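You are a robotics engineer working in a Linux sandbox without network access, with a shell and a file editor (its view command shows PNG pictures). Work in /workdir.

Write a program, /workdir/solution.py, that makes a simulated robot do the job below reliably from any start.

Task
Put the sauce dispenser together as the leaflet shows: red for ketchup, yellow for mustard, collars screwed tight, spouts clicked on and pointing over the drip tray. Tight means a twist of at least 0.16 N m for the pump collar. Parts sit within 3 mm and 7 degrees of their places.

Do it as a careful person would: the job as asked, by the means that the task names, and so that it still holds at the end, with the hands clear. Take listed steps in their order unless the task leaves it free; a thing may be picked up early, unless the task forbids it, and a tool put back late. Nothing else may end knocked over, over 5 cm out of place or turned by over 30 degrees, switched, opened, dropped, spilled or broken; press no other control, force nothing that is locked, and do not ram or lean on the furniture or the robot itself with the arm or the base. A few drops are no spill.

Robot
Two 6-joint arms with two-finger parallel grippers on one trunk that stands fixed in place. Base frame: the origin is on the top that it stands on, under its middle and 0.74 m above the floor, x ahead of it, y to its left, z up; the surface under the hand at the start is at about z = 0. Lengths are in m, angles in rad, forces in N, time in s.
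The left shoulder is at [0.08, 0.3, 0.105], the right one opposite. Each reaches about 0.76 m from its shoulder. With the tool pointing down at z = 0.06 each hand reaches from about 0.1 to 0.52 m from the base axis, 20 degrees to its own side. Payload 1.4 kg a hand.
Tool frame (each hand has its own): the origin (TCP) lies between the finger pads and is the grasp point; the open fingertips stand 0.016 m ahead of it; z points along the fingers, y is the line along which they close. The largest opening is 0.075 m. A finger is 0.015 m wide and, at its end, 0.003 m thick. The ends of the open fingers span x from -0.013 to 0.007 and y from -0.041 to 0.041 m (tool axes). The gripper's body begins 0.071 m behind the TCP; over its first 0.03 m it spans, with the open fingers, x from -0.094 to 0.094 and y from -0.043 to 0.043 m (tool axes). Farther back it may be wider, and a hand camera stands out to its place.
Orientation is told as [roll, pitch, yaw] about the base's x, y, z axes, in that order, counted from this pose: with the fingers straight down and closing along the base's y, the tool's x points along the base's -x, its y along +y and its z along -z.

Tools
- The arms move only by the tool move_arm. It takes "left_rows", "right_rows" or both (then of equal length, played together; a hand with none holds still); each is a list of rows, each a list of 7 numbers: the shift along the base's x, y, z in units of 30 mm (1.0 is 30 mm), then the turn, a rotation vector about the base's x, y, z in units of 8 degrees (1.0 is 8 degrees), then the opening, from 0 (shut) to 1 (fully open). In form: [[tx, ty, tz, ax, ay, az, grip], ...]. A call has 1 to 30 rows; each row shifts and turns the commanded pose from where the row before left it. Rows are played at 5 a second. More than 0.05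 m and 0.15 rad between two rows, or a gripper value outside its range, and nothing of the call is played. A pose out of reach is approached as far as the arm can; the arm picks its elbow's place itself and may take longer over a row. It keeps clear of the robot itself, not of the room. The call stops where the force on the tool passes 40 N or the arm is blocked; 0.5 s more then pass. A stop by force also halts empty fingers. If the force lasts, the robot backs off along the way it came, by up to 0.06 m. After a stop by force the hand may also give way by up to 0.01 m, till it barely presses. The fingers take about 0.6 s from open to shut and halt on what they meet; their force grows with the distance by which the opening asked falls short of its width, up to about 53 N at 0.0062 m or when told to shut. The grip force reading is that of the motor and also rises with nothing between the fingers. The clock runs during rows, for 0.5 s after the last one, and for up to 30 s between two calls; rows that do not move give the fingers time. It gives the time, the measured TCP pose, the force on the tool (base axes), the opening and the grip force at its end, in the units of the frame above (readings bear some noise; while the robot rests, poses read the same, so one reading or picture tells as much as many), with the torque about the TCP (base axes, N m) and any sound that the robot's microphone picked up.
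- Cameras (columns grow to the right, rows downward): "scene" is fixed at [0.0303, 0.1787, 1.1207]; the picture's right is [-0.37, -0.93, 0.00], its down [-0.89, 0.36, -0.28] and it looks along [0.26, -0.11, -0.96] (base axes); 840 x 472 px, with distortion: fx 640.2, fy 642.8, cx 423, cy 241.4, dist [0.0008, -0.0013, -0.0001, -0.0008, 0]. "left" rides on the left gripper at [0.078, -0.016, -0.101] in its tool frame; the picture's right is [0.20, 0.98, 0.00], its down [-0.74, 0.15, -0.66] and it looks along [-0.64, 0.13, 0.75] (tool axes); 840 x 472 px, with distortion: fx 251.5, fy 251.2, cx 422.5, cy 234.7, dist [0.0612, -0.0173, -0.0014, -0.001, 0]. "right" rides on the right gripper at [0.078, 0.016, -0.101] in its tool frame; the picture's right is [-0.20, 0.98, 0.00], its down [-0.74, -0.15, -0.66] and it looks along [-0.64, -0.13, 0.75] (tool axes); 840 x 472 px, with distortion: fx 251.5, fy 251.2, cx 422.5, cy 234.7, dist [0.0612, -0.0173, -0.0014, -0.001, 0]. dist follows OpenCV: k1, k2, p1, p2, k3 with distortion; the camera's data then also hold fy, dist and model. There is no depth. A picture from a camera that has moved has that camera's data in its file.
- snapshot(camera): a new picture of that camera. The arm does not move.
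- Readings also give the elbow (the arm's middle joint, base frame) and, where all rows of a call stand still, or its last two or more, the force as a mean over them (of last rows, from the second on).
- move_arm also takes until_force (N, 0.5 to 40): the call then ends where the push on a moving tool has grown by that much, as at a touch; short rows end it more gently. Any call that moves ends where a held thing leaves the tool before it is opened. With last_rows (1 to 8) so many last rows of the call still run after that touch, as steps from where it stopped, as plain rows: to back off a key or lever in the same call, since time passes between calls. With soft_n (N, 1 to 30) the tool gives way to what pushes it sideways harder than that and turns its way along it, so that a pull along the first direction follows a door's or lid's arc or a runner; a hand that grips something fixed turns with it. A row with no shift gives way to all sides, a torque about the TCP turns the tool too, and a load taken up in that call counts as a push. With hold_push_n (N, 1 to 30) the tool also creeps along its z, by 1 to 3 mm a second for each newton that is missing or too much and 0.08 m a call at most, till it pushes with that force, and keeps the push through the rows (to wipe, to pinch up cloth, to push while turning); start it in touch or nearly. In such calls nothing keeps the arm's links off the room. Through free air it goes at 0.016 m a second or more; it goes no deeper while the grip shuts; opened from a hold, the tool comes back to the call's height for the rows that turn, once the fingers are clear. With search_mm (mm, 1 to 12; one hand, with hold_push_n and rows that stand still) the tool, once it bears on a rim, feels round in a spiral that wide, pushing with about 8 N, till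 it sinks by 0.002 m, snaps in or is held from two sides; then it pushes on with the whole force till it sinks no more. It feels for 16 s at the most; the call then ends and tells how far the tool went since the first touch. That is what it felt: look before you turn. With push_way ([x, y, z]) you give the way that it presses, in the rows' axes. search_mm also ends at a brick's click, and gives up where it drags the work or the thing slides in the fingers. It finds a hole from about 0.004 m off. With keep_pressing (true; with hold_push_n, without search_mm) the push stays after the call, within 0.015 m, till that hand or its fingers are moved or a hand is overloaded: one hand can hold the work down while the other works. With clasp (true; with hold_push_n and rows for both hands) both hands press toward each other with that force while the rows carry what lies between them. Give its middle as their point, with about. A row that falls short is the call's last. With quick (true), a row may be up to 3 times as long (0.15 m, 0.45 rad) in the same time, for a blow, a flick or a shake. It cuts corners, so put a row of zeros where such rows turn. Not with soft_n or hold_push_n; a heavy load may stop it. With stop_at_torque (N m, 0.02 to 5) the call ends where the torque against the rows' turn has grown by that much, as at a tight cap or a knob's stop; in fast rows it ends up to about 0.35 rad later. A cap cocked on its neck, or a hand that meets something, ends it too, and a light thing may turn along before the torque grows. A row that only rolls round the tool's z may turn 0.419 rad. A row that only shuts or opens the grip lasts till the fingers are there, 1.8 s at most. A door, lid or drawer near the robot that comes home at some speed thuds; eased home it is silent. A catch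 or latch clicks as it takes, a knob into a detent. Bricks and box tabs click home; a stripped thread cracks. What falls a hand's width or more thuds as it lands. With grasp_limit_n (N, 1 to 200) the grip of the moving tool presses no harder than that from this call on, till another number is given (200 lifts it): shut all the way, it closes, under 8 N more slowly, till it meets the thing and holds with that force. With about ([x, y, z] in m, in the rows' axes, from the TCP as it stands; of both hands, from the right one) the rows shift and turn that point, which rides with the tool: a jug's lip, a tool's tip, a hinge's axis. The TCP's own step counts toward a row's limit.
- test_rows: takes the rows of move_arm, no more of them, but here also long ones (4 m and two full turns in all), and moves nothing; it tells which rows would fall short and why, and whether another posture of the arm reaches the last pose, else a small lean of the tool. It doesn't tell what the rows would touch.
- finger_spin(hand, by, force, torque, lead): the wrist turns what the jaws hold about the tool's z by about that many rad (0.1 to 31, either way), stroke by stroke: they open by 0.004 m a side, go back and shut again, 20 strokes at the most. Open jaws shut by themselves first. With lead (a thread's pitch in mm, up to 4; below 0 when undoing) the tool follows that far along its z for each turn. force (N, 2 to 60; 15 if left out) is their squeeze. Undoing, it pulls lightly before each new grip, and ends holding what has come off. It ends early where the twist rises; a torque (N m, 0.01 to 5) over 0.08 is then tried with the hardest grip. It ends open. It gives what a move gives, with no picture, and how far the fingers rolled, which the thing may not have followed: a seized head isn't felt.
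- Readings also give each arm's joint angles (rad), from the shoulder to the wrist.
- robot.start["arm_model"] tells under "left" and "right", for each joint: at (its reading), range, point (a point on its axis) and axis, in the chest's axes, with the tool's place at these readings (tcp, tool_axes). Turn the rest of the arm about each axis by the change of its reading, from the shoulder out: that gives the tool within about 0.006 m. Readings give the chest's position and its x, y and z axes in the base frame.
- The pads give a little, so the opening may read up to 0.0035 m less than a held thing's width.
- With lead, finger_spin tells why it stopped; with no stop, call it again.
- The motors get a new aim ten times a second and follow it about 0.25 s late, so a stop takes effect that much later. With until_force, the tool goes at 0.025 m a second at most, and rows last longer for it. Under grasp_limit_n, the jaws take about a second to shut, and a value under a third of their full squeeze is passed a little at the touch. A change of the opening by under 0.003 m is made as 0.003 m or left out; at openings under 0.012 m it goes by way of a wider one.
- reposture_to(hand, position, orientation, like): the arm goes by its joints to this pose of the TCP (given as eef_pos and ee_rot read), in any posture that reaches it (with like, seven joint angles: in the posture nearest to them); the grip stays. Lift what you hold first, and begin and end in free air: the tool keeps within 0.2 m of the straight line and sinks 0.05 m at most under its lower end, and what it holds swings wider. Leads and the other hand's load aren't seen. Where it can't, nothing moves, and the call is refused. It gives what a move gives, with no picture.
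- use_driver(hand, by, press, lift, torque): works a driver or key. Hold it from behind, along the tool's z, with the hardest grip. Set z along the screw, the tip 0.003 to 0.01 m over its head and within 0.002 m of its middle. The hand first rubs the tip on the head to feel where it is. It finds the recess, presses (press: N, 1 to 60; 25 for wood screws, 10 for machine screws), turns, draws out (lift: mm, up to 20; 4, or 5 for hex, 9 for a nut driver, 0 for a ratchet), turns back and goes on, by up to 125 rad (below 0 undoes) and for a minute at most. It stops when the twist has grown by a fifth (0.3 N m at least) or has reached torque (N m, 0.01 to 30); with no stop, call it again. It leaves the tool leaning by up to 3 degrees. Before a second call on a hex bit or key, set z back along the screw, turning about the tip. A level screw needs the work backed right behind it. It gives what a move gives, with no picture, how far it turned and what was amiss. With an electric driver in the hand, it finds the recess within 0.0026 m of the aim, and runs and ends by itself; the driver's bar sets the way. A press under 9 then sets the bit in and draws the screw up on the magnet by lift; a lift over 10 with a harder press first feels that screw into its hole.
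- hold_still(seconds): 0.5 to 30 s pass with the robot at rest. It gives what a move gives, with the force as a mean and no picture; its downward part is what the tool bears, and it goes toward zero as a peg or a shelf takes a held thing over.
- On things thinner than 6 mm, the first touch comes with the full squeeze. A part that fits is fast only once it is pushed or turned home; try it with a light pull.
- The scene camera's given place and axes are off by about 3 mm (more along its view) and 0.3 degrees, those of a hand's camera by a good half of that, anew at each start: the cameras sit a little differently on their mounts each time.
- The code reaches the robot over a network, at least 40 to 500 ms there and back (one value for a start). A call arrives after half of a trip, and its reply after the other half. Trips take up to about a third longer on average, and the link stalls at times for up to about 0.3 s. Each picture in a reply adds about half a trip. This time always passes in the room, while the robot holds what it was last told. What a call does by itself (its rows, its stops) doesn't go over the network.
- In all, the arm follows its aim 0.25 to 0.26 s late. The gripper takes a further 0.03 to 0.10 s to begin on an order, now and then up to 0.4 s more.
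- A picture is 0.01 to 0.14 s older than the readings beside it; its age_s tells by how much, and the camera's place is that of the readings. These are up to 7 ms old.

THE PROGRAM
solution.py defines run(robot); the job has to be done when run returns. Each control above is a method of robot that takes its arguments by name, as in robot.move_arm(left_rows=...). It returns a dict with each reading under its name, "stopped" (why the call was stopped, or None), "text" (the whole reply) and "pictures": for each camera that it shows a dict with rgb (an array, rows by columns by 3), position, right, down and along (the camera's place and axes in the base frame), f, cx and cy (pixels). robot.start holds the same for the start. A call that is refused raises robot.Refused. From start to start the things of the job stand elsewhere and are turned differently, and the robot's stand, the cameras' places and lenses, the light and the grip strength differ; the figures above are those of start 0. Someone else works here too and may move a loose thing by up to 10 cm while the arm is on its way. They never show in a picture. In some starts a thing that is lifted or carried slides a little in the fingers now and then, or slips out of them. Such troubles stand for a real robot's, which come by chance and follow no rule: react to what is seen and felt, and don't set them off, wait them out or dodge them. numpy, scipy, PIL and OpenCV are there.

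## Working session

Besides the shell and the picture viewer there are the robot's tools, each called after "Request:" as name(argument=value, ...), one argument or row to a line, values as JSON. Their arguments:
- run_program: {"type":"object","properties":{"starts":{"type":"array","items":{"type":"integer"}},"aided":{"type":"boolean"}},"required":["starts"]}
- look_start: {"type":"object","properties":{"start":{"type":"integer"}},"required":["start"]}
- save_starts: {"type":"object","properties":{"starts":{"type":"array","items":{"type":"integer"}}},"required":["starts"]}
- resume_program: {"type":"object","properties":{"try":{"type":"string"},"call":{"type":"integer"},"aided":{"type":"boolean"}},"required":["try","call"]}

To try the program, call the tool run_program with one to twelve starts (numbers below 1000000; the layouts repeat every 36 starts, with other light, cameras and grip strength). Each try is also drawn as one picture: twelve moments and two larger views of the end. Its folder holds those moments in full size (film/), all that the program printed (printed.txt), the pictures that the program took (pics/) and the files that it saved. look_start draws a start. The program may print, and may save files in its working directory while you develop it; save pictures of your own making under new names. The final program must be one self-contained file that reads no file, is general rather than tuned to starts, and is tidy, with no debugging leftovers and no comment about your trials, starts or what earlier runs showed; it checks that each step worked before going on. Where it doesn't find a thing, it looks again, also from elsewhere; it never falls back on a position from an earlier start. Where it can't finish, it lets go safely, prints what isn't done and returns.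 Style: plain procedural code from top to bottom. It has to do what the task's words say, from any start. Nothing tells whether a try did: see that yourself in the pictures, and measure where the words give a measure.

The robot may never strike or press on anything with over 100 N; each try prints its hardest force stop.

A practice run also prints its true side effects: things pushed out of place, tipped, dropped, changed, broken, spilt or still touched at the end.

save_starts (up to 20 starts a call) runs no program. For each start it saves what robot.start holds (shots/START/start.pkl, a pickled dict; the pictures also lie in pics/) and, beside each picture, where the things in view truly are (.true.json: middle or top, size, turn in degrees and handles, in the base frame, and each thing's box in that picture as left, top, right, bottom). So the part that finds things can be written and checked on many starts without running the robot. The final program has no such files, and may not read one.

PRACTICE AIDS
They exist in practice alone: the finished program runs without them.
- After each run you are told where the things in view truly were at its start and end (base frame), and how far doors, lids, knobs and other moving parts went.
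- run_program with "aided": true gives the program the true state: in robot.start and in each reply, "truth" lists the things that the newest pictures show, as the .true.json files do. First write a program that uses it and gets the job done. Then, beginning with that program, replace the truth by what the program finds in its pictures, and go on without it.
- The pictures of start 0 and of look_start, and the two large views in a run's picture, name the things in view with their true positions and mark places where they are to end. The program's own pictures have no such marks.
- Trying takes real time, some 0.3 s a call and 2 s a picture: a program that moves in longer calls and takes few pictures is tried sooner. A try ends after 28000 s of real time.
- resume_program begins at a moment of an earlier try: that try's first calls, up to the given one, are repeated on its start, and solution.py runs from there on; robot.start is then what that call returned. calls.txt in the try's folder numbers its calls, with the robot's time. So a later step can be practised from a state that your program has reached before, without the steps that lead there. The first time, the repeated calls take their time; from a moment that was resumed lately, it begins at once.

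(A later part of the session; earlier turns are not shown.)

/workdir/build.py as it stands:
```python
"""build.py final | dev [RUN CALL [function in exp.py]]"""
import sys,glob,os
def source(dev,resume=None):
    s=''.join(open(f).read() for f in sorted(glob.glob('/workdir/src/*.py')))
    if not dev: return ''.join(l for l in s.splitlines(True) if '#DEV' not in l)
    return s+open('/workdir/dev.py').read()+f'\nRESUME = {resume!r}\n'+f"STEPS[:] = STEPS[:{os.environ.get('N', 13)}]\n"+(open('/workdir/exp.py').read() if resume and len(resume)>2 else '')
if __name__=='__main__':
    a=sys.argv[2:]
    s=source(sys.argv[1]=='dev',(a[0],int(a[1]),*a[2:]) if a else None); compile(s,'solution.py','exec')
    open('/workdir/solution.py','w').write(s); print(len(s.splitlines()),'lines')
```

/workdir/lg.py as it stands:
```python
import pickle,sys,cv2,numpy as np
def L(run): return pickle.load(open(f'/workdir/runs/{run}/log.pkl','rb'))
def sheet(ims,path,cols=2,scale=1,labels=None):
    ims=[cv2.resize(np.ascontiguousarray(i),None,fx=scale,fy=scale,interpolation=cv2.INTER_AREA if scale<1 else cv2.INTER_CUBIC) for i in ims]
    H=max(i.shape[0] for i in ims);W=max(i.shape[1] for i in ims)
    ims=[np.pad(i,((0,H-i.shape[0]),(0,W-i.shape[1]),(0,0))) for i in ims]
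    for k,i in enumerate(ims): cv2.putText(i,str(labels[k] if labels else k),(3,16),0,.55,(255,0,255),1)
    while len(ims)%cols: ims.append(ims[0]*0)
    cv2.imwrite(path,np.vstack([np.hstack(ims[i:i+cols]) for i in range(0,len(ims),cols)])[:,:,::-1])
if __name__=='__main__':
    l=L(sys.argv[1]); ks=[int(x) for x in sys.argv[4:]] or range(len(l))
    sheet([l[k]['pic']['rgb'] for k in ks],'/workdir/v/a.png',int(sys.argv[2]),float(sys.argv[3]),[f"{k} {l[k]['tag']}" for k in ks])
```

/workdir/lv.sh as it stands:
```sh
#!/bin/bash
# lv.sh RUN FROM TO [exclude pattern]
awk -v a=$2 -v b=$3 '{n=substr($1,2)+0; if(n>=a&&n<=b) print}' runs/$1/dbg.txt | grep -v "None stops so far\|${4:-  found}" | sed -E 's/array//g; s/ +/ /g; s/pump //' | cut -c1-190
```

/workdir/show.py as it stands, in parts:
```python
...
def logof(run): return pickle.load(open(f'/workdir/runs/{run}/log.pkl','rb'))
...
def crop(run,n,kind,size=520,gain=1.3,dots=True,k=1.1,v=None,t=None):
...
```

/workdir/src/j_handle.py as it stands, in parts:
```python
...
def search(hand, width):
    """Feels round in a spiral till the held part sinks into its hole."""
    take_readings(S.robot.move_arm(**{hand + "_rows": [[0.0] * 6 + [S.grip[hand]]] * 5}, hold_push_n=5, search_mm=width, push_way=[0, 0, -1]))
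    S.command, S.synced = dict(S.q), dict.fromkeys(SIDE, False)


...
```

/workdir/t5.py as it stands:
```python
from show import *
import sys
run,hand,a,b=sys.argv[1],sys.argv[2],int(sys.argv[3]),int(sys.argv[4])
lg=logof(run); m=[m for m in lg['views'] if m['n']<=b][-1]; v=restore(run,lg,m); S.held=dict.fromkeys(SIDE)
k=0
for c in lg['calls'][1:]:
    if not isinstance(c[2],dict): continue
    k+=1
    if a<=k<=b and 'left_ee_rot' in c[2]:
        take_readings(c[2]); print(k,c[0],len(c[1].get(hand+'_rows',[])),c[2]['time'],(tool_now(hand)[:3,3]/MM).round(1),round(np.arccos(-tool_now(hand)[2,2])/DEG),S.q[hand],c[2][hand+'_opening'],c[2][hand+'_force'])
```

```bash
cd /workdir; ./lv.sh 045_start106 66 140 | cut -c1-200 | head -70; grep -n "def lay_in" -A50 src/j_handle.py | grep DEV
```

```text
[66 149s] PICK tray left 4.06 tilt 12 12 at [0.378 0.706] to [ 0.2 -0. 0. ] 
[70 175s] loose tray 0.62 0.72 [-2.563 1.863 -0. ] err [-4.1 1.9 1.2 0. ]
[74 180s] loose tray 0.58 0.57 [-1.046 1.491 0. ] err [-5.1 3.4 1.3 0.9]
[79 186s] miss [0.349 1.664 0.424]
[82 189s] lifted 2.0 held 0.39 0.79 [ 0.357 0.571 -0.821 -0.765 -0.902 -0.314] err [-3.4 2.9 0. -0.3]
[97 226s] set down [35.3, 33.3, 33.1, 31.1, 31.0, 29.4, 29.2, 28.9] [0.2 0.003 0.001]
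[100 229s] PICK tray left 1.67 tilt 3 3 at [0.2 0.003] to [0.201 0.422 0.005] 
[103 233s] loose tray 0.47 0.67 [-1.717 -0.357 0. ] err [-4.4 -2.2 1.3 0.1]
[106 237s] refit tray [0.53 0.73 0.77 0.42 0.68 0.52 0.47 0.56 0.7 ]
[106 237s] loose tray 0.37 0.77 [-0.698 -2.054 0. ] err [-5.1 -4.2 1.3 0.5]
[107 238s] miss [-0.171 0.999 0.608]
[110 242s] lifted 2.2 held 0.38 0.75 [-0.015 1.074 -0.017 -1.571 -0.027 -0.304] err [-4.6 -2.6 2. -0.3]
[113 258s] slid? 0.7 0.83 [ 0.308 0.145 0.185 0.709 -0.183 0.208]
[119 264s] lined 1 2 0.9 bear 0.77 [-1.448 2.548 0.352 0.42 0.086 0.309] held 0.75 0.73 [ 0.078 -0.011 -0.05 -0.086 -0.013 0.136] rel (([ 1.6, 1.3, -2.5]), 12)
[135 282s] touch [50.0, 47.6, 45.1, 43.1, 41.4, 39.5, 38.2, 36.6, 35.0, 32.8, 31.1, 30.8, 29.9, 29.8] [-0.1 1.1 7.3] (([ 0.4, 0.8, -3.5]), 7) ('drip tray', [0.201, 0.422, 0.021], 88.0, 7, [0
[136 285s] slid True [-9. -4. 5.8] (5, np.int64(12)) [-10.6 -4.2 6.7] [11.9 5.7 -0.5] [0.5, -0.1, -0.7]
[137 287s] slid True [-4. -4. 5.8] (5, np.int64(12)) [-3.3 -2.7 5.6] [11.7 5.1 -0.4] [-1.2, -1.4, -0.5]
[138 288s] slid True [ 1. -4. 5.8] (5, np.int64(12)) [ 0.3 -4. 5.6] [12.1 5.5 -0.6] [-1.3, -1.5, -0.6]
[139 290s] slid True [ 6. -4. 5.8] (5, np.int64(12)) [ 0.5 -4.7 5.1] [12.1 6.6 -1. ] [-1.0, -0.5, -0.1]
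[140 292s] slid True [11. -4. 5.8] (5, np.int64(12)) [ 0.9 -6.4 5.3] [12.6 7.6 -1.1] [-0.6, 0.2, 0.6]
495-        log("  slid", moved, np.round(spot, 1), slant, spot_now().round(1), (difference(inv(recess) @ tray.T, np.eye(4))[3:] / DEG).round(1), S.reply[hand + "_force"])  #DEV
512-        D.sunk = []  #DEV
514-        mark("slid", look(hand)), log("  touch", D.sunk, spot_now().round(1), rel_err(tray), brief(truth_of(tray)))  #DEV
520-        log("  walls", near, front, far)  #DEV
```

```bash
cd /workdir && grep -n "tray\|dispenser" src/b_shapes.py | cut -c1-220; python3 - <<'E'
from show import *
run='045_start106'; lg=logof(run)
last=None
for m in lg['views']:
    for t in m['truth'] or []:
        if t['name']=='drip tray':
            s=(t['centre'],t['yaw'],t['tilt'],t['foot_top_z'])
            if s!=last: print(m['n'],m['tag'],s,[ (d['centre'],d['yaw']) for d in m['truth'] if d['name']=='sauce dispenser'])
            last=s
E
```

```text
30:    "dispenser": [box([-115, -18.4, 0], [115, 81.6, 90]), box([-99.7, -81.5, 0], [99.7, -18.4, 10.3])]
32:    "tray": [box([-93.6, -23.6, 2.5], [93.6, 23.6, 22]), rim(92, 22, 22)],
45:SHAPES["dispenser"] += LABELS.values()
156:    """state is loose, held or fitted; a fitted part has a place, and a seat in the dispenser's frame."""
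9 scene ([0.38, 0.706, 0.011], 29.0, 0, [0.0, 0.022]) [([0.256, 0.42, 0.052], -91.0)]
82 held ([0.379, 0.704, 0.049], 30.0, 0, [0.038, 0.06]) [([0.256, 0.42, 0.052], -91.0)]
103 loose ([0.203, 0.005, 0.011], -90.0, 0, [0.0, 0.022]) [([0.256, 0.42, 0.052], -91.0)]
110 held ([0.201, 0.006, 0.044], -90.0, 0, [0.032, 0.055]) [([0.256, 0.42, 0.052], -91.0)]
113 high ([0.201, 0.42, 0.043], 89.0, 1, [0.03, 0.056]) [([0.256, 0.42, 0.052], -91.0)]
119 hover ([0.205, 0.43, 0.048], 89.0, 12, [0.026, 0.07]) [([0.256, 0.42, 0.052], -91.0)]
135 slid ([0.201, 0.422, 0.021], 88.0, 7, [0.004, 0.038]) [([0.255, 0.421, 0.052], -92.0)]
157 hover ([0.204, 0.439, 0.046], 89.0, 13, [0.02, 0.072]) [([0.254, 0.422, 0.052], -92.0)]
173 slid ([0.2, 0.431, 0.022], 89.0, 8, [0.004, 0.039]) [([0.254, 0.422, 0.052], -92.0)]
193 seated ([0.202, 0.425, 0.019], 88.0, 2, [0.004, 0.033]) [([0.254, 0.421, 0.052], -92.0)]
```

```bash
cd /workdir && ./lv.sh 045_start106 140 195 | cut -c1-230 | sed 's/np.int64//'; python3 - <<'E'
from show import *
ims=[crop('045_start106',n,'tray',size=760,gain=2.2,k=1.0,dots=d) for n,d in ((135,True),(173,True),(193,True),(193,False))]
sheet(ims,'/workdir/v/a.png',2,1,['135','173','193','193'])
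E
```

```text
[140 292s] slid True [11. -4. 5.8] (5, (12)) [ 0.9 -6.4 5.3] [12.6 7.6 -1.1] [-0.6, 0.2, 0.6]
[141 295s] slid True [-2.6 -4. 5.3] (-2, (12)) [-0.9 -3.1 4.8] [11.6 -2. 0.4] [0.3, -0.6, 0.2]
[142 296s] slid True [-2.6 1. 5.3] (-2, (12)) [-2.3 -0.6 5.5] [12.5 -2. -0.1] [2.3, -1.0, -0.4]
[143 298s] slid True [-2.6 6. 5.3] (-2, (12)) [-4.5 2. 4.5] [13.3 -1.3 -0.5] [2.1, -1.1, -2.3]
[144 300s] slid True [-2.6 11. 5.3] (-2, (12)) [-5.9 4.1 4.6] [13.9 -1.2 -1. ] [3.4, -0.8, -4.9]
[145 302s] slid True [-2.6 16. 5.3] (-2, (12)) [-6.6 5.3 6.9] [15.3 -0.8 -0.8] [4.6, -3.0, 0.3]
[146 306s] slid True [-2.6 5.3 5.3] (-2.5, 0) [-6.1 2. 8.8] [ 1.2 -1.8 -0.4] [0.9, 0.1, 4.9]
[147 308s] slid True [-7.6 5.3 5.3] (-2.5, 0) [-6. 3.9 7. ] [ 0.7 -2.7 -0.7] [1.5, -2.7, 1.3]
[148 310s] slid True [-12.6 5.3 5.3] (-2.5, 0) [-12. 2.9 7.4] [ 0.8 -2.7 -0.6] [0.6, 0.2, 2.5]
[149 311s] slid True [-17.6 5.3 5.3] (-2.5, 0) [-15.4 2.5 7.1] [ 0.8 -2.7 -0.4] [2.5, -1.5, 0.6]
[150 313s] slid True [-22.6 5.3 5.3] (-2.5, 0) [-20.8 2.2 7.6] [ 0.7 -2.8 -0.4] [1.2, 0.2, 1.9]
[150 313s] walls 0.8951506596364678 5.261618719092753 None
[152 315s] refit dispenser [0.43 0.72 0.7 0.69 0.35 0.36 0.39 0.54 0.5 ]
[152 315s] slid? 0.57 0.84 [ 0.713 -0.256 0.784 1.311 -0.416 -0.227]
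[154 317s] slid? 0.75 0.92 [-0.176 1.078 -0.148 1.09 0.414 0.539]
[157 320s] lined 1 2 1.0 bear 0.74 [-3.24 5.507 0.307 0.468 0.112 -0.772] held 0.84 0.84 [-0.022 -0.093 0.028 0.289 0.035 0.176] rel (([ 2.8, -0.5, -3.5]), 13)
[173 337s] touch [48.3, 46.0, 43.3, 41.2, 38.9, 36.7, 34.3, 32.8, 32.7, 31.7, 31.7, 30.7, 30.5, 29.4] [-5.9 -1.9 6.1] (([ 2.3, -1.2, -5.6]), 8) ('drip tray', [0.2, 0.431, 0.022], 89.0, 8, [0
[174 340s] slid True [-16. -7. 4.6] (5, (12)) [-11. -5. 6.2] [11.5 4. -0.6] [0.3, -1.2, 2.0]
[175 342s] slid True [-11. -7. 4.6] (5, (12)) [-10. -5.2 6.2] [11.7 4.6 -0.8] [-1.3, 1.5, 2.3]
[176 343s] slid True [-6. -7. 4.6] (5, (12)) [-8.4 -6.5 6.2] [12.4 5.8 -1.3] [-2.8, 1.7, 4.7]
[177 345s] slid True [-1. -7. 4.6] (5, (12)) [-4.4 -8.3 6. ] [12.5 6. -0.6] [-0.3, 0.4, 4.2]
[178 347s] slid True [ 4. -7. 4.6] (5, (12)) [ 0.2 -9.8 6.1] [12.7 6.3 -0.7] [-0.5, 0.0, 5.6]
[179 348s] slid True [ 9. -7. 4.6] (5, (12)) [ 2.5 -10.5 5.8] [13. 6.8 -0.5] [-1.9, 0.9, 6.1]
[180 350s] slid True [14. -7. 4.6] (5, (12)) [ 3.2 -10.9 6. ] [13.1 7.6 -0.6] [-2.1, 2.2, 5.1]
[181 354s] slid True [-0.3 -7. 4.6] (-2, (12)) [ 1.8 -10.5 6.3] [12.5 -2.7 1.1] [1.6, -0.1, 0.1]
[182 355s] slid True [-0.3 -2. 4.6] (-2, (12)) [-0.7 -4.9 6.2] [12.4 -1.4 0.9] [1.2, -2.8, 0.9]
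[183 357s] slid True [-0.3 3. 4.6] (-2, (12)) [-0.7 -1.2 6.1] [13.4 -2.4 0.2] [2.1, 1.6, -0.9]
[184 359s] slid True [-0.3 8. 4.6] (-2, (12)) [-1.4 0.5 6.5] [14. -1.3 -0. ] [2.8, -1.5, 0.7]
[185 361s] slid True [-0.3 13. 4.6] (-2, (12)) [-1.9 0.8 7. ] [15.4 -2.1 0. ] [2.8, 0.4, -0.1]
[186 365s] slid True [-0.3 0.8 4.6] (-2.5, 0) [1.6 0. 4.3] [ 0.8 -2.9 -0.2] [-0.2, -0.3, -1.3]
[187 367s] slid True [-5.3 0.8 4.6] (-2.5, 0) [0.4 0.4 4.3] [ 0.4 -3.5 0. ] [1.3, -0.9, -1.0]
[188 368s] slid True [-10.3 0.8 4.6] (-2.5, 0) [-1.4 0.7 6.4] [ 0.1 -4.3 -0.1] [0.6, -0.6, -1.7]
[189 371s] slid True [-15.3 0.8 4.6] (-2.5, 0) [-2.1 0.8 9.7] [ 0.1 -5.4 -0.1] [2.0, -3.6, -0.3]
[189 371s] walls 3.21356471657748 0.7904196840741763 -2.0633339536799964
[190 373s] slid True [ 0.6 -2.2 4.6] (0, 0) [-0.4 -2.2 4.8] [ 0.6 -0. -0.2] [-0.6, 1.0, -0.4]
[193 376s] seated 0.92 [-0.912 -0.823 4.275 -0.13 -0.212 -0.052] bear 0.73 [-3.541 4.75 -0.164 0.116 0.136 -0.656] ('drip tray', [0.202, 0.425, 0.019], 88.0, 2, [0.004, 0.033])
[193 376s] DONE tray front
[194 376s] PICK barrel left 1.21 tilt 24 24 at [0.208 0.74 ] to [0.286 0.48 0.031] 
```

View /workdir/v/a.png

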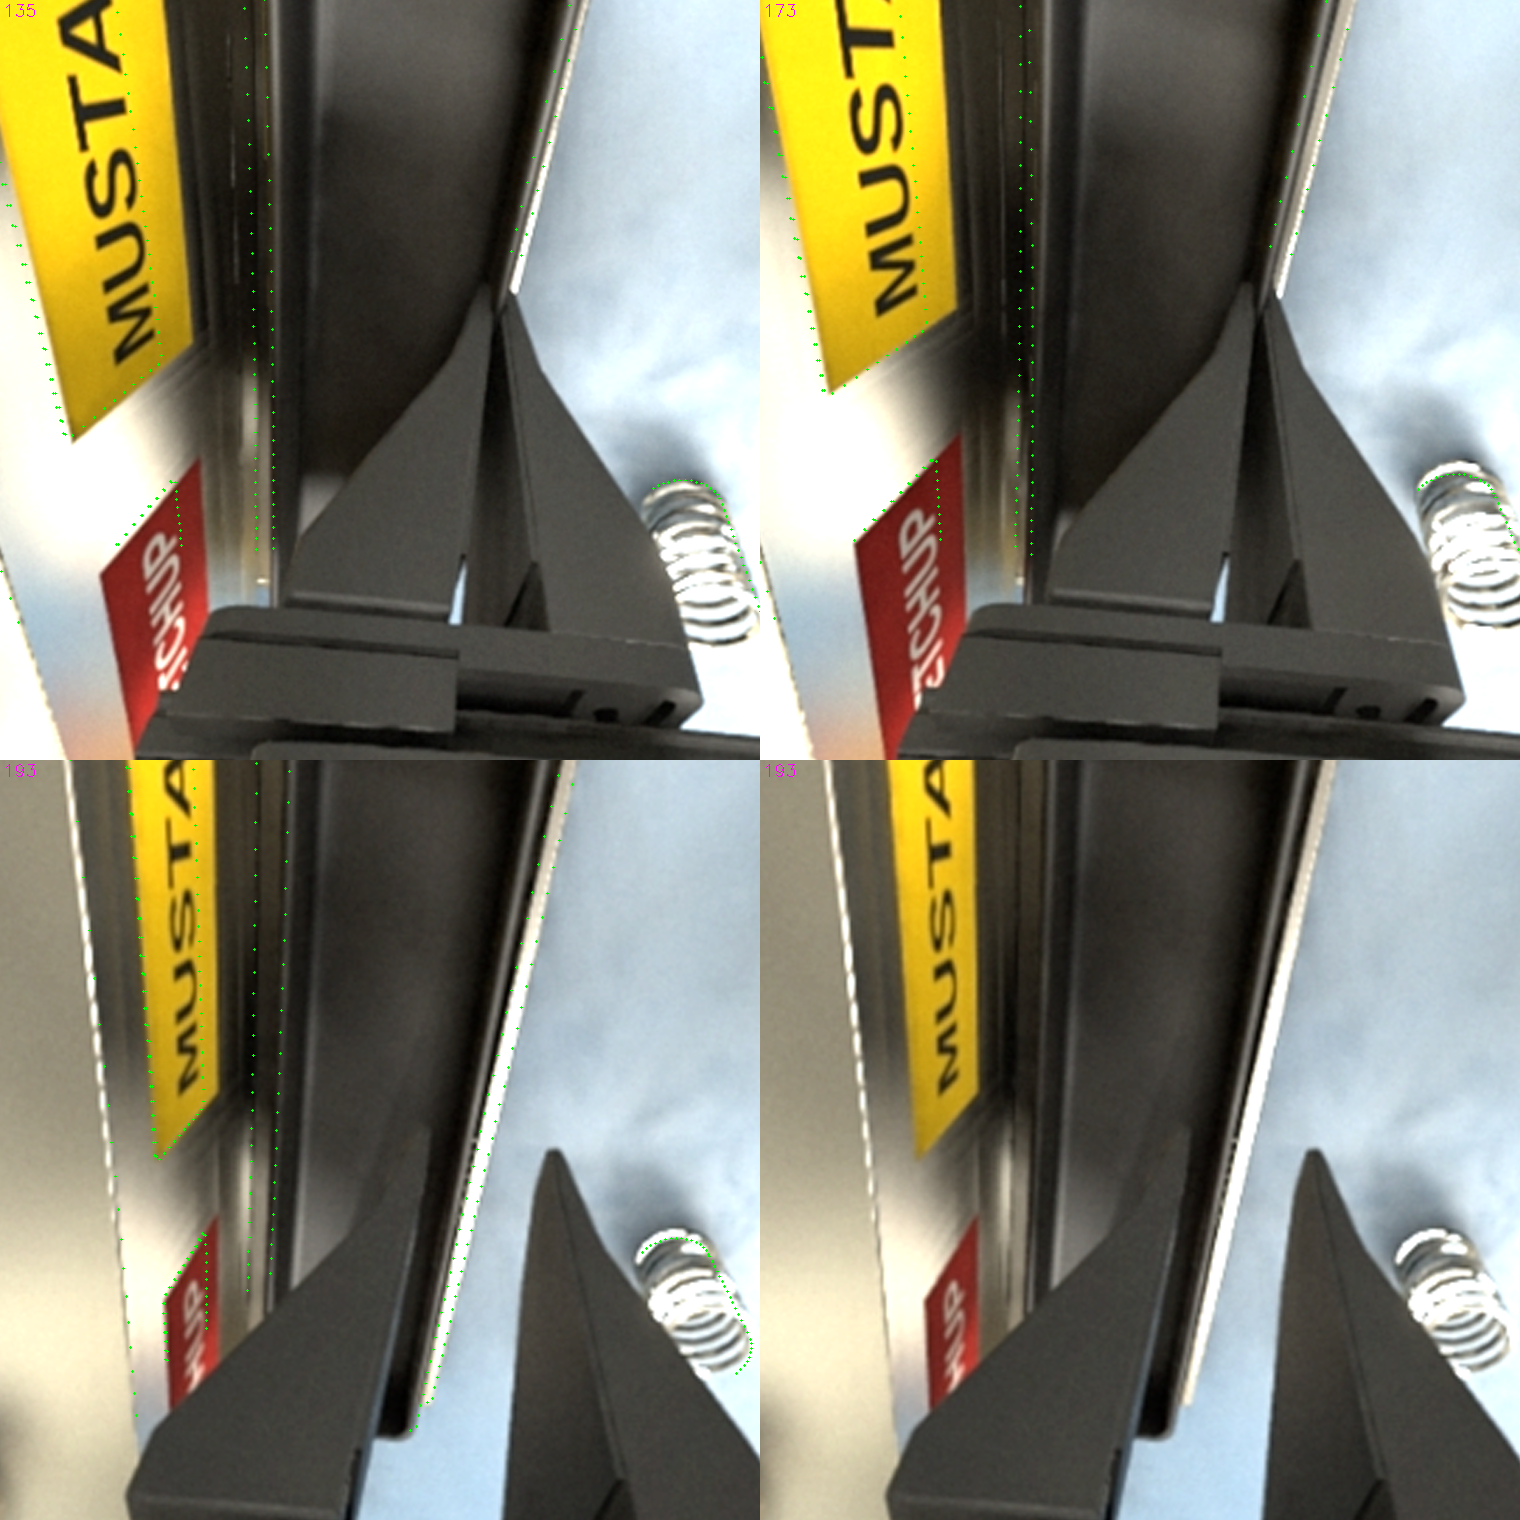

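```bash
cd /workdir && python3 - <<'E'
import glob,re
rows=[]
for f in sorted(glob.glob('runs/03[3-9]*/dbg.txt')+glob.glob('runs/04*/dbg.txt')):
    L=open(f).read().splitlines()
    w=[l.split('walls')[1].split() for l in L if ' walls' in l]
    for l in L:
        if 'seated' in l and 'drip tray' in l:
            m=re.search(r'seated ([\d.]+) \[([^\]]*)\].*drip tray\', \[([^\]]*)\], ([-\d.]+), (\d+)',l)
            o=[float(x) for x in m[2].split()]
            rows.append((f[5:-8],float(m[1]),o[2],o[3],o[4],m[3].split(',')[2],len(w)))
print(len(rows))
print('good z',sorted(round(r[2],1) for r in rows if float(r[5])<0.0165))
print('bad',[r for r in rows if float(r[5])>=0.0165])
import collections; print(collections.Counter(r[6] for r in rows))
E
sed -n 20,60p src/b_shapes.py | cut -c1-200; ./lv.sh 045_start87 60 700 "refit\|slid\|miss" | cut -c1-170 | sed -E 's/(bear|held) ([0-9.]+ )+\[[^]]*\]//g; s/touch \[[^]]*\]/touch/' | head -70
```

```text
53
good z [-1.9, -1.6, -1.6, -1.4, -0.7, -0.7, -0.6, -0.5, -0.3, -0.3, -0.3, -0.3, -0.2, -0.1, -0.0, 0.1, 0.2, 0.2, 0.3, 0.4, 0.5, 0.6, 0.6, 0.6, 0.7, 0.7, 0.7, 0.8, 0.8, 0.8, 0.9, 1.1, 1.2, 1.3, 1.4, 1.6, 1.6, 1.6, 1.7, 1.9, 2.2, 2.3, 2.3, 2.4, 2.5, 2.6, 2.8, 3.0, 3.8, 4.0, 5.4]
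bad [('040_start43', 0.69, 0.604, -0.298, -0.066, ' 0.018', 1), ('045_start106', 0.92, 4.275, -0.13, -0.212, ' 0.019', 2)]
Counter({1: 46, 4: 3, 2: 2, 5: 1, 12: 1})

def ring(radius, z, x=0, y=0):
    return solid("ring", shift(x * MM, y * MM, z * MM), [radius])


def rim(x, y, z):
    return solid("rim", shift(z=z * MM), [x, y, 0])


SHAPES = {
    "dispenser": [box([-115, -18.4, 0], [115, 81.6, 90]), box([-99.7, -81.5, 0], [99.7, -18.4, 10.3])]
    + [s for x in (-60, 60) for s in (cylinder(24, 90, 104, x, 31.6), ring(18.4, 104, x, 31.6))],
    "tray": [box([-93.6, -23.6, 2.5], [93.6, 23.6, 22]), rim(92, 22, 22)],
    "barrel": [cylinder(18, 2.3, 75), cylinder(23, 75, 79), cylinder(18, 79, 97), ring(13.9, 97),
               cylinder(15.8, 0, 2.3, top=18)],
    "ball": [solid("sphere", shift(z=9.5 * MM), [9.5])],
    "spring": [cylinder(12.7, 0.3, 39.7)],
    "plunger": [cylinder(10.8, 0, 2.3, top=13), cylinder(13, 2.3, 16), cylinder(6.8, 16, 78), cylinder(6.8, 78, 80, top=5)],
    "collar": [cylinder(29, 0, 18.7), cylinder(29, 18.7, 23, top=23.7), cylinder(23.7, 23, 40), ring(7.4, 40), ring(24.7, 0)],
    "spout": [cylinder(17, 0, 26), cylinder(17, 26, 30, top=14), tube(4.2, [0, 0, 19.5], [0, -73, 19.5]),
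              tube(4.2, [0, -73, 19.5], [0, -81, 9.3]), ring(7.2, 0)],
    "rest": [box([-50, -20, 0], [50, 20, 14])],
}
NOZZLE = np.r_[np.linspace([0, -22, 19.5], [0, -70, 19.5], 13), np.linspace([0, -74, 18], [0, -79, 12], 3)] * MM  # its middle line
LABELS = {"red": box([-105, -18.7, 50], [-15, -18.4, 75]), "yellow": box([15, -18.7, 50], [105, -18.4, 75])}
SHAPES["dispenser"] += LABELS.values()
PLACES = {"front": shift(0, -51.7 * MM), "red": shift(-60 * MM, 31.6 * MM), "yellow": shift(60 * MM, 31.6 * MM)}

ANGLES = (np.arange(48) + 0.5) * 2 * np.pi / 48
CIRCLE = np.c_[np.cos(ANGLES), np.sin(ANGLES), 0 * ANGLES]
CORNERS = np.array([[x, y, z] for x in (-1, 1) for y in (-1, 1) for z in (-1, 1)], float)
BOX_EDGES = [(a, b) for a in CORNERS for b in CORNERS if (b >= a).all() and (b - a).sum() == 2]
RIM_EDGES = [(a, b) for a, b in BOX_EDGES if b[2] < 0]


def corners(s):
    """Points whose convex hull is the solid."""
    if s.form == "box":
        return apply(s.T, np.vstack([np.linspace(a, b, 9) for a, b in BOX_EDGES]) * s.size)
    if s.form == "sphere":
        return apply(s.T, np.vstack([CIRCLE[::3] * np.cos(a) + [0, 0, np.sin(a)] for a in np.arange(-3, 4) / 2]) * s.size)
[70 138s] calibration [0.86 0.86 0.86 0. 0.43 0.82 0.82 0.8 0.8 0.78 0.8 0.82 0.77 0.77 0.77 0.77 0.84 0.8 0.79]
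[70 138s] {'left': (([-0.82, 0.12, -0.09, 0.89, 3.03, -0.6 ]), ([ 2.7, -4.3, 2. , 1.5, -0.5, -0.7])), 'right': (([ 0.5 , -0.27, -0.09, -2.52, -1.78, 3.42]), ([-8.7, 5.2, 
[70 138s] found ball None [1.31 1.31] [ 0.404 -0.492] err [ 0. 0. -0.5]
[70 138s] found ball None [1.29 1.29] [ 0.304 -0.31 ] err [ 0. 0. -0.5]
[70 138s] found spring None [1.15 1.15] [ 0.547 -0.174] err [ 3. -1. 0.]
[70 138s] found spring None [1.16 1.16] [ 0.165 -0.085] err [2. 0. 0.]
[71 138s] PICK tray left 3.11 tilt 27 27 at [0.521 0.118] to [ 0.352 -0.127 0.005] 
[75 163s] loose tray 0.46 0.56 [0.263 0.924 0. ] err [ 0.6 0.8 1.2 -0.7]
[78 166s] loose tray 0.36 0.73 [-4.428 -7.328 0.001] err [-3.9 -6.6 1.3 -0.9]
[82 170s] lifted 2.1  err [-2.1 -6.6 2. -0.4]
[105 196s] lined 4 12 1.0   rel (([-1.3, -2.9, -1.6]), 12)
[115 204s] touch [-6. -7.2 -0.6] (([-2. , -4.1, -2.3]), 14) ('drip tray', [0.348, -0.126, 0.025], -97.0, 14, [0.004, 0.04
[123 219s] walls -2.382209216852671 None None
[156 247s] lined 6 22 0.4   rel (([-0.7, -3.2, -1.3]), 14)
[163 253s] touch [-15.9 -7.1 -0.7] (([-1.4, -2.8, -2.1]), 15) ('drip tray', [0.348, -0.138, 0.026], -97.0, 15, [0.004, 0.048])
[170 265s] walls -0.9310714210278709 None None
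[190 279s] lined 7 32 2.4   rel (([-1.6, -3.7, -1.5]), 13)
[200 288s] touch [-16.7 -1.5 5.5] (([-1.5, -4.2, -1.4]), 14) ('drip tray', [0.353, -0.138, 0.031], -97.0, 14, [0.009, 0.0
[207 300s] walls 1.1551983973435986 None None
[209 301s] SETBACK the tray won't go into its recess
[223 323s] set down [32.0, 29.5, 29.0, 27.3, 27.3, 26.8] [ 0.361 0.364 -0. ]
[246 353s] found tray None [1.16 1.02] [0.356 0.363] err [-5.7 4.9 1.2 0.3]
[246 353s] PICK tray left 3.48 tilt 27 27 at [0.356 0.363] to [ 0.352 -0.127 0.005] 
[250 358s] loose tray 0.65 0.74 [ 1.797 -2.806 0. ] err [-3.9 2.1 1.3 -0. ]
[253 362s] loose tray 0.6 0.79 [0.586 0.119 0. ] err [-3.3 2.2 1.3 -0.1]
[258 366s] lifted 2.0  err [-1.6 2.6 0.1 0.5]
[282 393s] lined 4 13 1.3   rel (([-0.4, -1.1, 0.2]), 13)
[294 403s] touch [-3.6 -8.4 2.3] (([ 0.5, -1. , -0.6]), 15) ('drip tray', [0.346, -0.128, 0.025], -97.0, 15, 
[301 416s] walls 0.817285472556481 None None
[330 442s] lined 5 20 0.7   rel (([ 0.1, -1.4, -0.3]), 15)
[337 447s] touch [-16.4 -7.8 1. ] (([-0.3, -2.3, -0.8]), 16) ('drip tray', [0.346, -0.139, 0.026], -97.0, 16, [0.004, 0.048])
[345 462s] walls 0.7141428702283487 None None
[354 462s] lined 7 32 11.1   rel (([ 0.3, -2.1, 0. ]), 13)
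[354 462s] SETBACK the tray can't be lined up
[367 487s] set down [32.5, 28.1, 27.7, 26.5] [ 0.44 0.281 -0.002]
[388 515s] found tray None [1.15 1.15] [0.438 0.288] err [-3.3 6.8 1.2 0.2]
[388 515s] PICK tray left 4.49 tilt 27 27 at [0.438 0.288] to [ 0.352 -0.127 0.005] 
[392 520s] loose tray 0.67 0.81 [ 1.471 -5.391 0. ] err [-1.9 1.4 1.3 0.1]
[396 525s] loose tray 0.61 0.69 [ 0.582 -1.603 0. ] err [-1.3 -0.2 1.3 0.1]
[400 529s] lifted 2.0  err [-0.5 -1.1 -0.2 0.5]
[412 544s] lined 2 4 0.5   rel (([-0.4, -0.8, 0.1]), 13)
[422 553s] touch [-6.6 -6.8 2.3] (([-0.8, -0.1, 0.2]), 15) ('drip tray', [0.349, -0.132, 0.025], -96.0, 15, [0.004, 0.046
[429 566s] walls 1.4349093818963599 None None
[438 571s] lined 2 4 0.4   rel (([-0.9, -1.2, 0.8]), 13)
[447 579s] touch [-14.8 -8.5 2.3] (([-1.1, -0.7, -0.9]), 14) ('drip tray', [0.346, -0.139, 0.027], -97.0, 14, [0.005, 0.049])
[457 597s] walls 1.6770227552416888 None None
[462 600s] lined 1 1 1.0   rel (([ 0.2, -2.3, -1.2]), 13)
[470 607s] touch [-18.3 0.5 7.5] (([-0.8, -2.1, -1.7]), 13) ('drip tray', [0.354, -0.142, 0.033], -97.0, 13, [0.011, 0.054])
[476 617s] walls -0.40163723249678207 None None
[478 619s] SETBACK the tray won't go into its recess
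[494 640s] set down [35.1, 31.8, 29.7, 29.5, 28.7] [0.358 0.278 0. ]
[515 668s] found tray None [1.43 1.42] [0.355 0.285] err [-1.8 4.4 1.2 -0.3]
[515 668s] PICK tray left 5.61 tilt 27 27 at [0.355 0.285] to [ 0.352 -0.127 0.005] 
[519 675s] loose tray 0.62 0.66 [ 1.116 -2.985 -0. ] err [-0.7 1.5 1.2 0.2]
[523 679s] loose tray 0.53 0.75 [ 0.911 -3.681 0.001] err [ 0.2 -2.2 1.3 -0. ]
[527 683s] lifted 2.1  err [-0. -2.7 0.4 0.2]
[541 702s] lined 2 6 0.6   rel (([-1. , -1.2, -0.3]), 14)
[548 708s] touch [-9.2 -5.3 1.6] (([-2.3, -1.3, -0.2]), 15) ('drip tray', [0.351, -0.133, 0.026], -97.0, 15, [0.004, 0.049])
[555 720s] walls 0.26648006866424045 None None
[561 724s] lined 1 2 0.7   rel (([-1.4, -1. , 0.4]), 13)
[569 731s] touch [-17.3 -8.1 3.2] (([-2.3, -2. , -0.7]), 14) ('drip tray', [0.347, -0.14, 0.028], -97.0, 14, [0.006, 0.05])
[578 747s] walls -0.04760040430890067 None None
[622 788s] lined 7 32 1.5   rel (([ 1.2, -4.7, 3.8]), 14)
[632 796s] touch [-13.7 -3.8 -0.8] (([-1.1, -2. , -2.6]), 15) ('drip tray', [0.351, -0.137, 0.026], -97.0, 15, [0.004, 0.
[636 802s] walls -10.945869017941853 None None
[638 804s] SETBACK the tray won't go into its recess
[656 829s] set down [33.4, 30.7, 29.3, 28.6, 27.7, 27.7, 26.8] [ 0.275 0.405 -0.001]
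[677 857s] found tray None [1.4 1.36] [0.273 0.405] err [-6.1 4. 1.2 -0.4]
[677 857s] PICK tray left 4.44 tilt 6 6 at [0.273 0.405] to [ 0.16 -0. 0. ] 
[681 866s] loose tray 0.42 0.78 [ 1.761 -1.417 0. ] err [-4.3 2.6 1.2 -0.1]
```

```bash
cd /workdir && ./lv.sh 045_start87 282 346 "refit\|miss" | sed -E 's/np.int64//; s/(bear|held) ([0-9.]+ )+\[[^]]*\]//g; s/touch \[[^]]*\]/touch/' | cut -c1-150; python3 t5.py 045_start87 left 294 302; ./lv.sh 045_start109 60 330 "refit\|miss\|slid \|found" | sed -E 's/np.int64//; s/(bear|held) ([0-9.]+ )+\[[^]]*\]//g; s/touch \[[^]]*\]/touch/' | cut -c1-150; grep -v "#DEV" src/d_motion.py | grep -n "def glide" -B22 -A16
```

```text
[282 393s] lined 4 13 1.3   rel (([-0.4, -1.1, 0.2]), 13)
[294 403s] touch [-3.6 -8.4 2.3] (([ 0.5, -1. , -0.6]), 15) ('drip tray', [0.346, -0.128, 0.025], -97.0, 15, [0.004, 0.046])
[295 405s] slid True [-9. -4. 0.8] (5, (12)) [-3.6 -8.3 2.5] [12.7 3.6 -0.2] [1.2, -0.9, 1.5]
[296 406s] slid True [-4. -4. 0.8] (5, (12)) [-3.3 -8.5 2.6] [12.8 4.5 -0.1] [-1.4, -0.1, 1.0]
[297 408s] slid True [ 1. -4. 0.8] (5, (12)) [-3. -8. 2.6] [12.4 5. -0.4] [5.5, -3.2, 3.8]
[298 410s] slid True [ 6. -4. 0.8] (5, (12)) [-2. -7.3 2.3] [12.2 5.7 -0.6] [2.4, -4.0, 1.7]
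[299 412s] slid True [11. -4. 0.8] (5, (12)) [ 0.8 -7.3 2.6] [11.8 5.9 -0.9] [2.3, -5.8, 2.1]
[300 414s] slid True [-2.7 -4. 0.8] (-2, (12)) [-4.6 -1.8 7.5] [11.4 -0.9 0. ] [-6.3, 5.6, -1.3]
[301 416s] slid True [-2.7 1. 0.8] (-2, (12)) [-5.1 3.3 9.1] [11.2 -1. 0.1] [-3.8, 2.2, -0.6]
[301 416s] slid False [-2.7 6. 0.8] (-2, (12)) [-5.1 3.3 9.1] [11.2 -1. 0.1] [-3.8, 2.2, -0.6]
[301 416s] walls 0.817285472556481 None None
[304 418s] slid? 0.44 0.63 [-0.163 0.166 0.726 -0.702 0.322 -0.011]
[309 423s] slid? 0.49 0.78 [ 0.68 -1.483 -0.984 -0.646 -0.94 0.397]
[330 442s] lined 5 20 0.7   rel (([ 0.1, -1.4, -0.3]), 15)
[337 447s] touch [-16.4 -7.8 1. ] (([-0.3, -2.3, -0.8]), 16) ('drip tray', [0.346, -0.139, 0.026], -97.0, 16, [0.004, 0.048])
[338 449s] slid True [-16. -7. -0.5] (5, (12)) [-15.6 -9.8 1.1] [12.6 4.9 -0.5] [2.0, -1.1, 2.7]
[339 450s] slid True [-11. -7. -0.5] (5, (12)) [-13.9 -8.8 0.9] [12. 5.4 -0.4] [1.1, -0.9, 1.4]
[340 452s] slid True [-6. -7. -0.5] (5, (12)) [-13.1 -8.7 0.6] [11.7 5.6 -0.5] [-0.4, -1.3, 0.2]
[341 454s] slid True [-1. -7. -0.5] (5, (12)) [-6.5 -9.5 0.7] [11.8 5.4 -0.8] [3.4, -3.7, 2.9]
[342 455s] slid True [ 4. -7. -0.5] (5, (12)) [-2.4 -8.9 1. ] [12. 5.5 -0.9] [5.5, -6.2, 3.9]
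[343 457s] slid True [ 9. -7. -0.5] (5, (12)) [ 0.3 -8.1 0.6] [11.7 5.8 -0.8] [-0.6, -1.9, -0.1]
[344 459s] slid True [14. -7. -0.5] (5, (12)) [ 0.7 -8.5 0.8] [11.4 6.5 -1.1] [-3.8, -0.6, -0.9]
[345 462s] slid True [-2.8 -7. -0.5] (-2, (12)) [-6.7 -1.9 4. ] [11.2 0.2 0.2] [-2.6, 2.2, 0.3]
[345 462s] slid False [-2.8 -2. -0.5] (-2, (12)) [-6.7 -1.9 4. ] [11.2 0.2 0.2] [-2.6, 2.2, 0.3]
[345 462s] walls 0.7141428702283487 None None
295 move_arm 5 405.0 [375.8 -97.1  33.4] 34 [-0.768  0.968  0.782  1.188 -0.623 -0.798] 0.002 [1.2, -0.9, 1.5]
296 move_arm 4 406.3 [375.9 -96.3  34.5] 34 [-0.762  0.948  0.819  1.161 -0.637 -0.797] 0.002 [-1.4, -0.1, 1.0]
297 move_arm 5 407.9 [376.  -95.7  35. ] 35 [-0.76   0.932  0.848  1.141 -0.64  -0.803] 0.002 [5.5, -3.2, 3.8]
298 move_arm 6 409.7 [376.7 -94.4  35.5] 35 [-0.755  0.915  0.879  1.119 -0.649 -0.809] 0.002 [2.4, -4.0, 1.7]
299 move_arm 7 411.6 [376.4 -91.5  35.9] 35 [-0.751  0.897  0.91   1.105 -0.65  -0.82 ] 0.002 [2.3, -5.8, 2.1]
300 move_arm 10 414.3 [ 381.  -101.    33.8] 29 [-0.79   1.105  0.501  1.36  -0.546 -0.791] 0.002 [-6.3, 5.6, -1.3]
301 move_arm 5 415.9 [ 385.9 -102.1   35.5] 29 [-0.785  1.19   0.324  1.45  -0.543 -0.795] 0.002 [-3.8, 2.2, -0.6]
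[70 146s] calibration [0.82 0.78 0.82 0. 0.85 0.83 0.21 0.36 0.86 0.85 0.89 0.88 0.82 0.83 0.81 0.82 0.6 0.86 0.76]
[70 146s] {'left': (([-0.87, -0.1 , -0.13, -1.24, 2.92, -2.98]), ([ -4.8, -10.8, 0.7, -1.1, 0. , -0.2])), 'right': (([ 0.74, -0.21, -0.67, 4.65, -1.29
[71 146s] PICK tray left 2.92 tilt 12 12 at [0.49 0.205] to [ 0.209 -0.108 0.005] 
[77 174s] loose tray -0.11 0.2 [-2.191 0.177 0. ] err [-65.1 -64.6 1.2 -0.1]
[77 174s] SETBACK the tray is no longer where it was
[99 205s] PICK tray left 5.32 tilt 6 6 at [0.549 0.268] to [0.36 0.36 0. ] 
[103 216s] loose tray 0.47 0.72 [ 0.599 -2.073 0. ] err [-3.4 -3.7 1.3 -0.2]
[106 220s] loose tray 0.45 0.68 [-0.532 0.879 0. ] err [-4. -2.8 1.3 -0.2]
[115 230s] lifted 1.9  err [ 0.3 -5.9 0.3 -0.4]
[117 237s] slid? 0.48 0.78 [-0.591 -0.25 -1.306 -0.334 1.551 -0.375]
[124 245s] set down [35.5, 34.0, 33.9, 33.2] [0.359 0.359 0.003]
[127 248s] PICK tray left 2.67 tilt 21 21 at [0.359 0.359] to [ 0.209 -0.108 0.005] 
[132 255s] loose tray 0.63 0.91 [0.868 2.894 0. ] err [-1.6 -1.8 1.3 0.5]
[135 259s] loose tray 0.59 0.9 [ 0.556 -1.416 0. ] err [-1. -3.2 1.3 0.3]
[143 267s] slid? 0.74 0.81 [ 0.202 -0.043 -0.064 -0.866 -0.16 -0.222]
[143 267s] lifted 1.9  err [-0.8 -3.3 1.4 -0.4]
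[158 290s] lined 2 7 0.7   rel (([-0.5, 0.2, 0.9]), 10)
[168 300s] touch [-7.3 -7.7 2.3] (([-1.2, 0.3, 0. ]), 12) ('drip tray', [0.213, -0.097, 0.025], 4.0, 12, [0.004, 0.046])
[177 318s] walls -4.6342586802428505 None None
[189 328s] lined 2 7 1.2   rel (([0.1, 0.5, 0. ]), 9)
[199 338s] touch [-14.9 -9.9 2.5] (([0.3, 0.1, 0.2]), 11) ('drip tray', [0.219, -0.094, 0.025], 4.0, 11, [0.004, 0.045])
[209 358s] walls -10.976919363669026 None None
[218 364s] lined 2 4 0.7   rel (([0.3, 0.6, 0. ]), 10)
[229 375s] touch [-13.7 -6.2 2.7] (([-0.8, 0.9, 0.5]), 12) ('drip tray', [0.219, -0.099, 0.026], 4.0, 12, [0.004, 0.048])
[238 394s] walls -10.787337233512092 None None
[239 394s] SETBACK the tray won't go into its recess
[257 423s] set down [36.2, 32.4, 29.9, 29.3, 28.3, 28.2, 26.8, 26.8, 26.7] [ 0.279 0.323 -0.001]
[278 453s] PICK tray left 3.53 tilt 12 12 at [0.28 0.326] to [ 0.209 -0.108 0.005] 
[284 462s] loose tray 0.69 0.92 [-1.479 -3.673 0. ] err [-3.8 -4.5 1.2 -0.3]
[288 467s] loose tray 0.66 0.91 [ 0.122 -1.482 0. ] err [-3.7 -5.9 1.3 -0.5]
[292 471s] slid? 0.77 0.85 [-0.042 0.023 0.02 -0.188 0.138 -0.072]
[292 471s] lifted 1.9  err [-3.6 -5.1 -1. -0.6]
[300 487s] lined 1 1 0.9   rel (([-0.4, 0.5, 0.6]), 9)
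[307 494s] touch [-9. -7.1 3.8] (([-0.6, 0.5, 0.7]), 11) ('drip tray', [0.199, -0.098, 0.027], -176.0, 11, [0.004, 0.051])
[322 524s] walls 2.1057979116987924 2.746496860079696 -4.6699319431008774
[326 529s] seated 0.83 [ 0.267 -0.717 -0.02 0.158 -0.1 -0.187]  ('drip tray', [0.204, -0.1, 0.015], -177.0, 0, [0.004, 0.026])
[326 529s] DONE tray front
[327 529s] PICK barrel right 1.13 tilt 21 21 at [ 0.402 -0.03 ] to [ 0.144 -0.028 0.031] 
90-
91-
92-def follow(hand, path):
93-    """Moves along a path of joint readings. The last command lies where friction holds the joints best."""
94-    resync(hand)
95-    return send(hand, [*leading(hand, path), path[-1] + DROOP])
96-
97-
98-def relax(hand):
99-    resync(hand)
100-    send(hand, [S.q[hand] + DROOP])
101-
102-
103-def line_to(hand, goal, step=12 * MM):
104-    """Joint readings along the straight line to the goal, or None if it leaves the arm's reach."""
105-    start = tool_now(hand)
106-    whole = difference(goal, start)
107-    count = int(max(norm(whole[:3]) / step, norm(whole[3:]) / (6 * step))) + 1
108-    path = joints_for(hand, np.array([nudged(start, whole * min(k / (count - 0.6), 1)) for k in range(1, count + 1)]))
109-    return path if joint_room(path).min() > -0.03 else None
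110-
111-
112:def glide(hand, goal, step=12 * MM):
113-    path = line_to(hand, goal, step)
114-    return path is not None and follow(hand, path)
115-
116-
117-def pulse(hand, steps):
118-    """Jogs joints by small steps: a short command past their stiction, then back to rest."""
119-    resync(hand)
120-    start, way = S.q[hand], np.sign(steps)
121-    which = (way > 0).astype(int), np.arange(6)
122-    rest = start + DROOP + steps
123-    send(hand, [rest + way * S.kick[hand][which], rest])
124-    short = (start + steps - S.q[hand]) * way
125-    S.kick[hand][which] = np.clip(S.kick[hand][which] + np.clip(0.8 * short, -4e-3, 4e-3), 0.6 * KICK, 1.6 * KICK)
126-
127-
128-JOINT_SETS = [list(joints) for n in (1, 2, 3, 4) for joints in combinations(range(6), n)]
```

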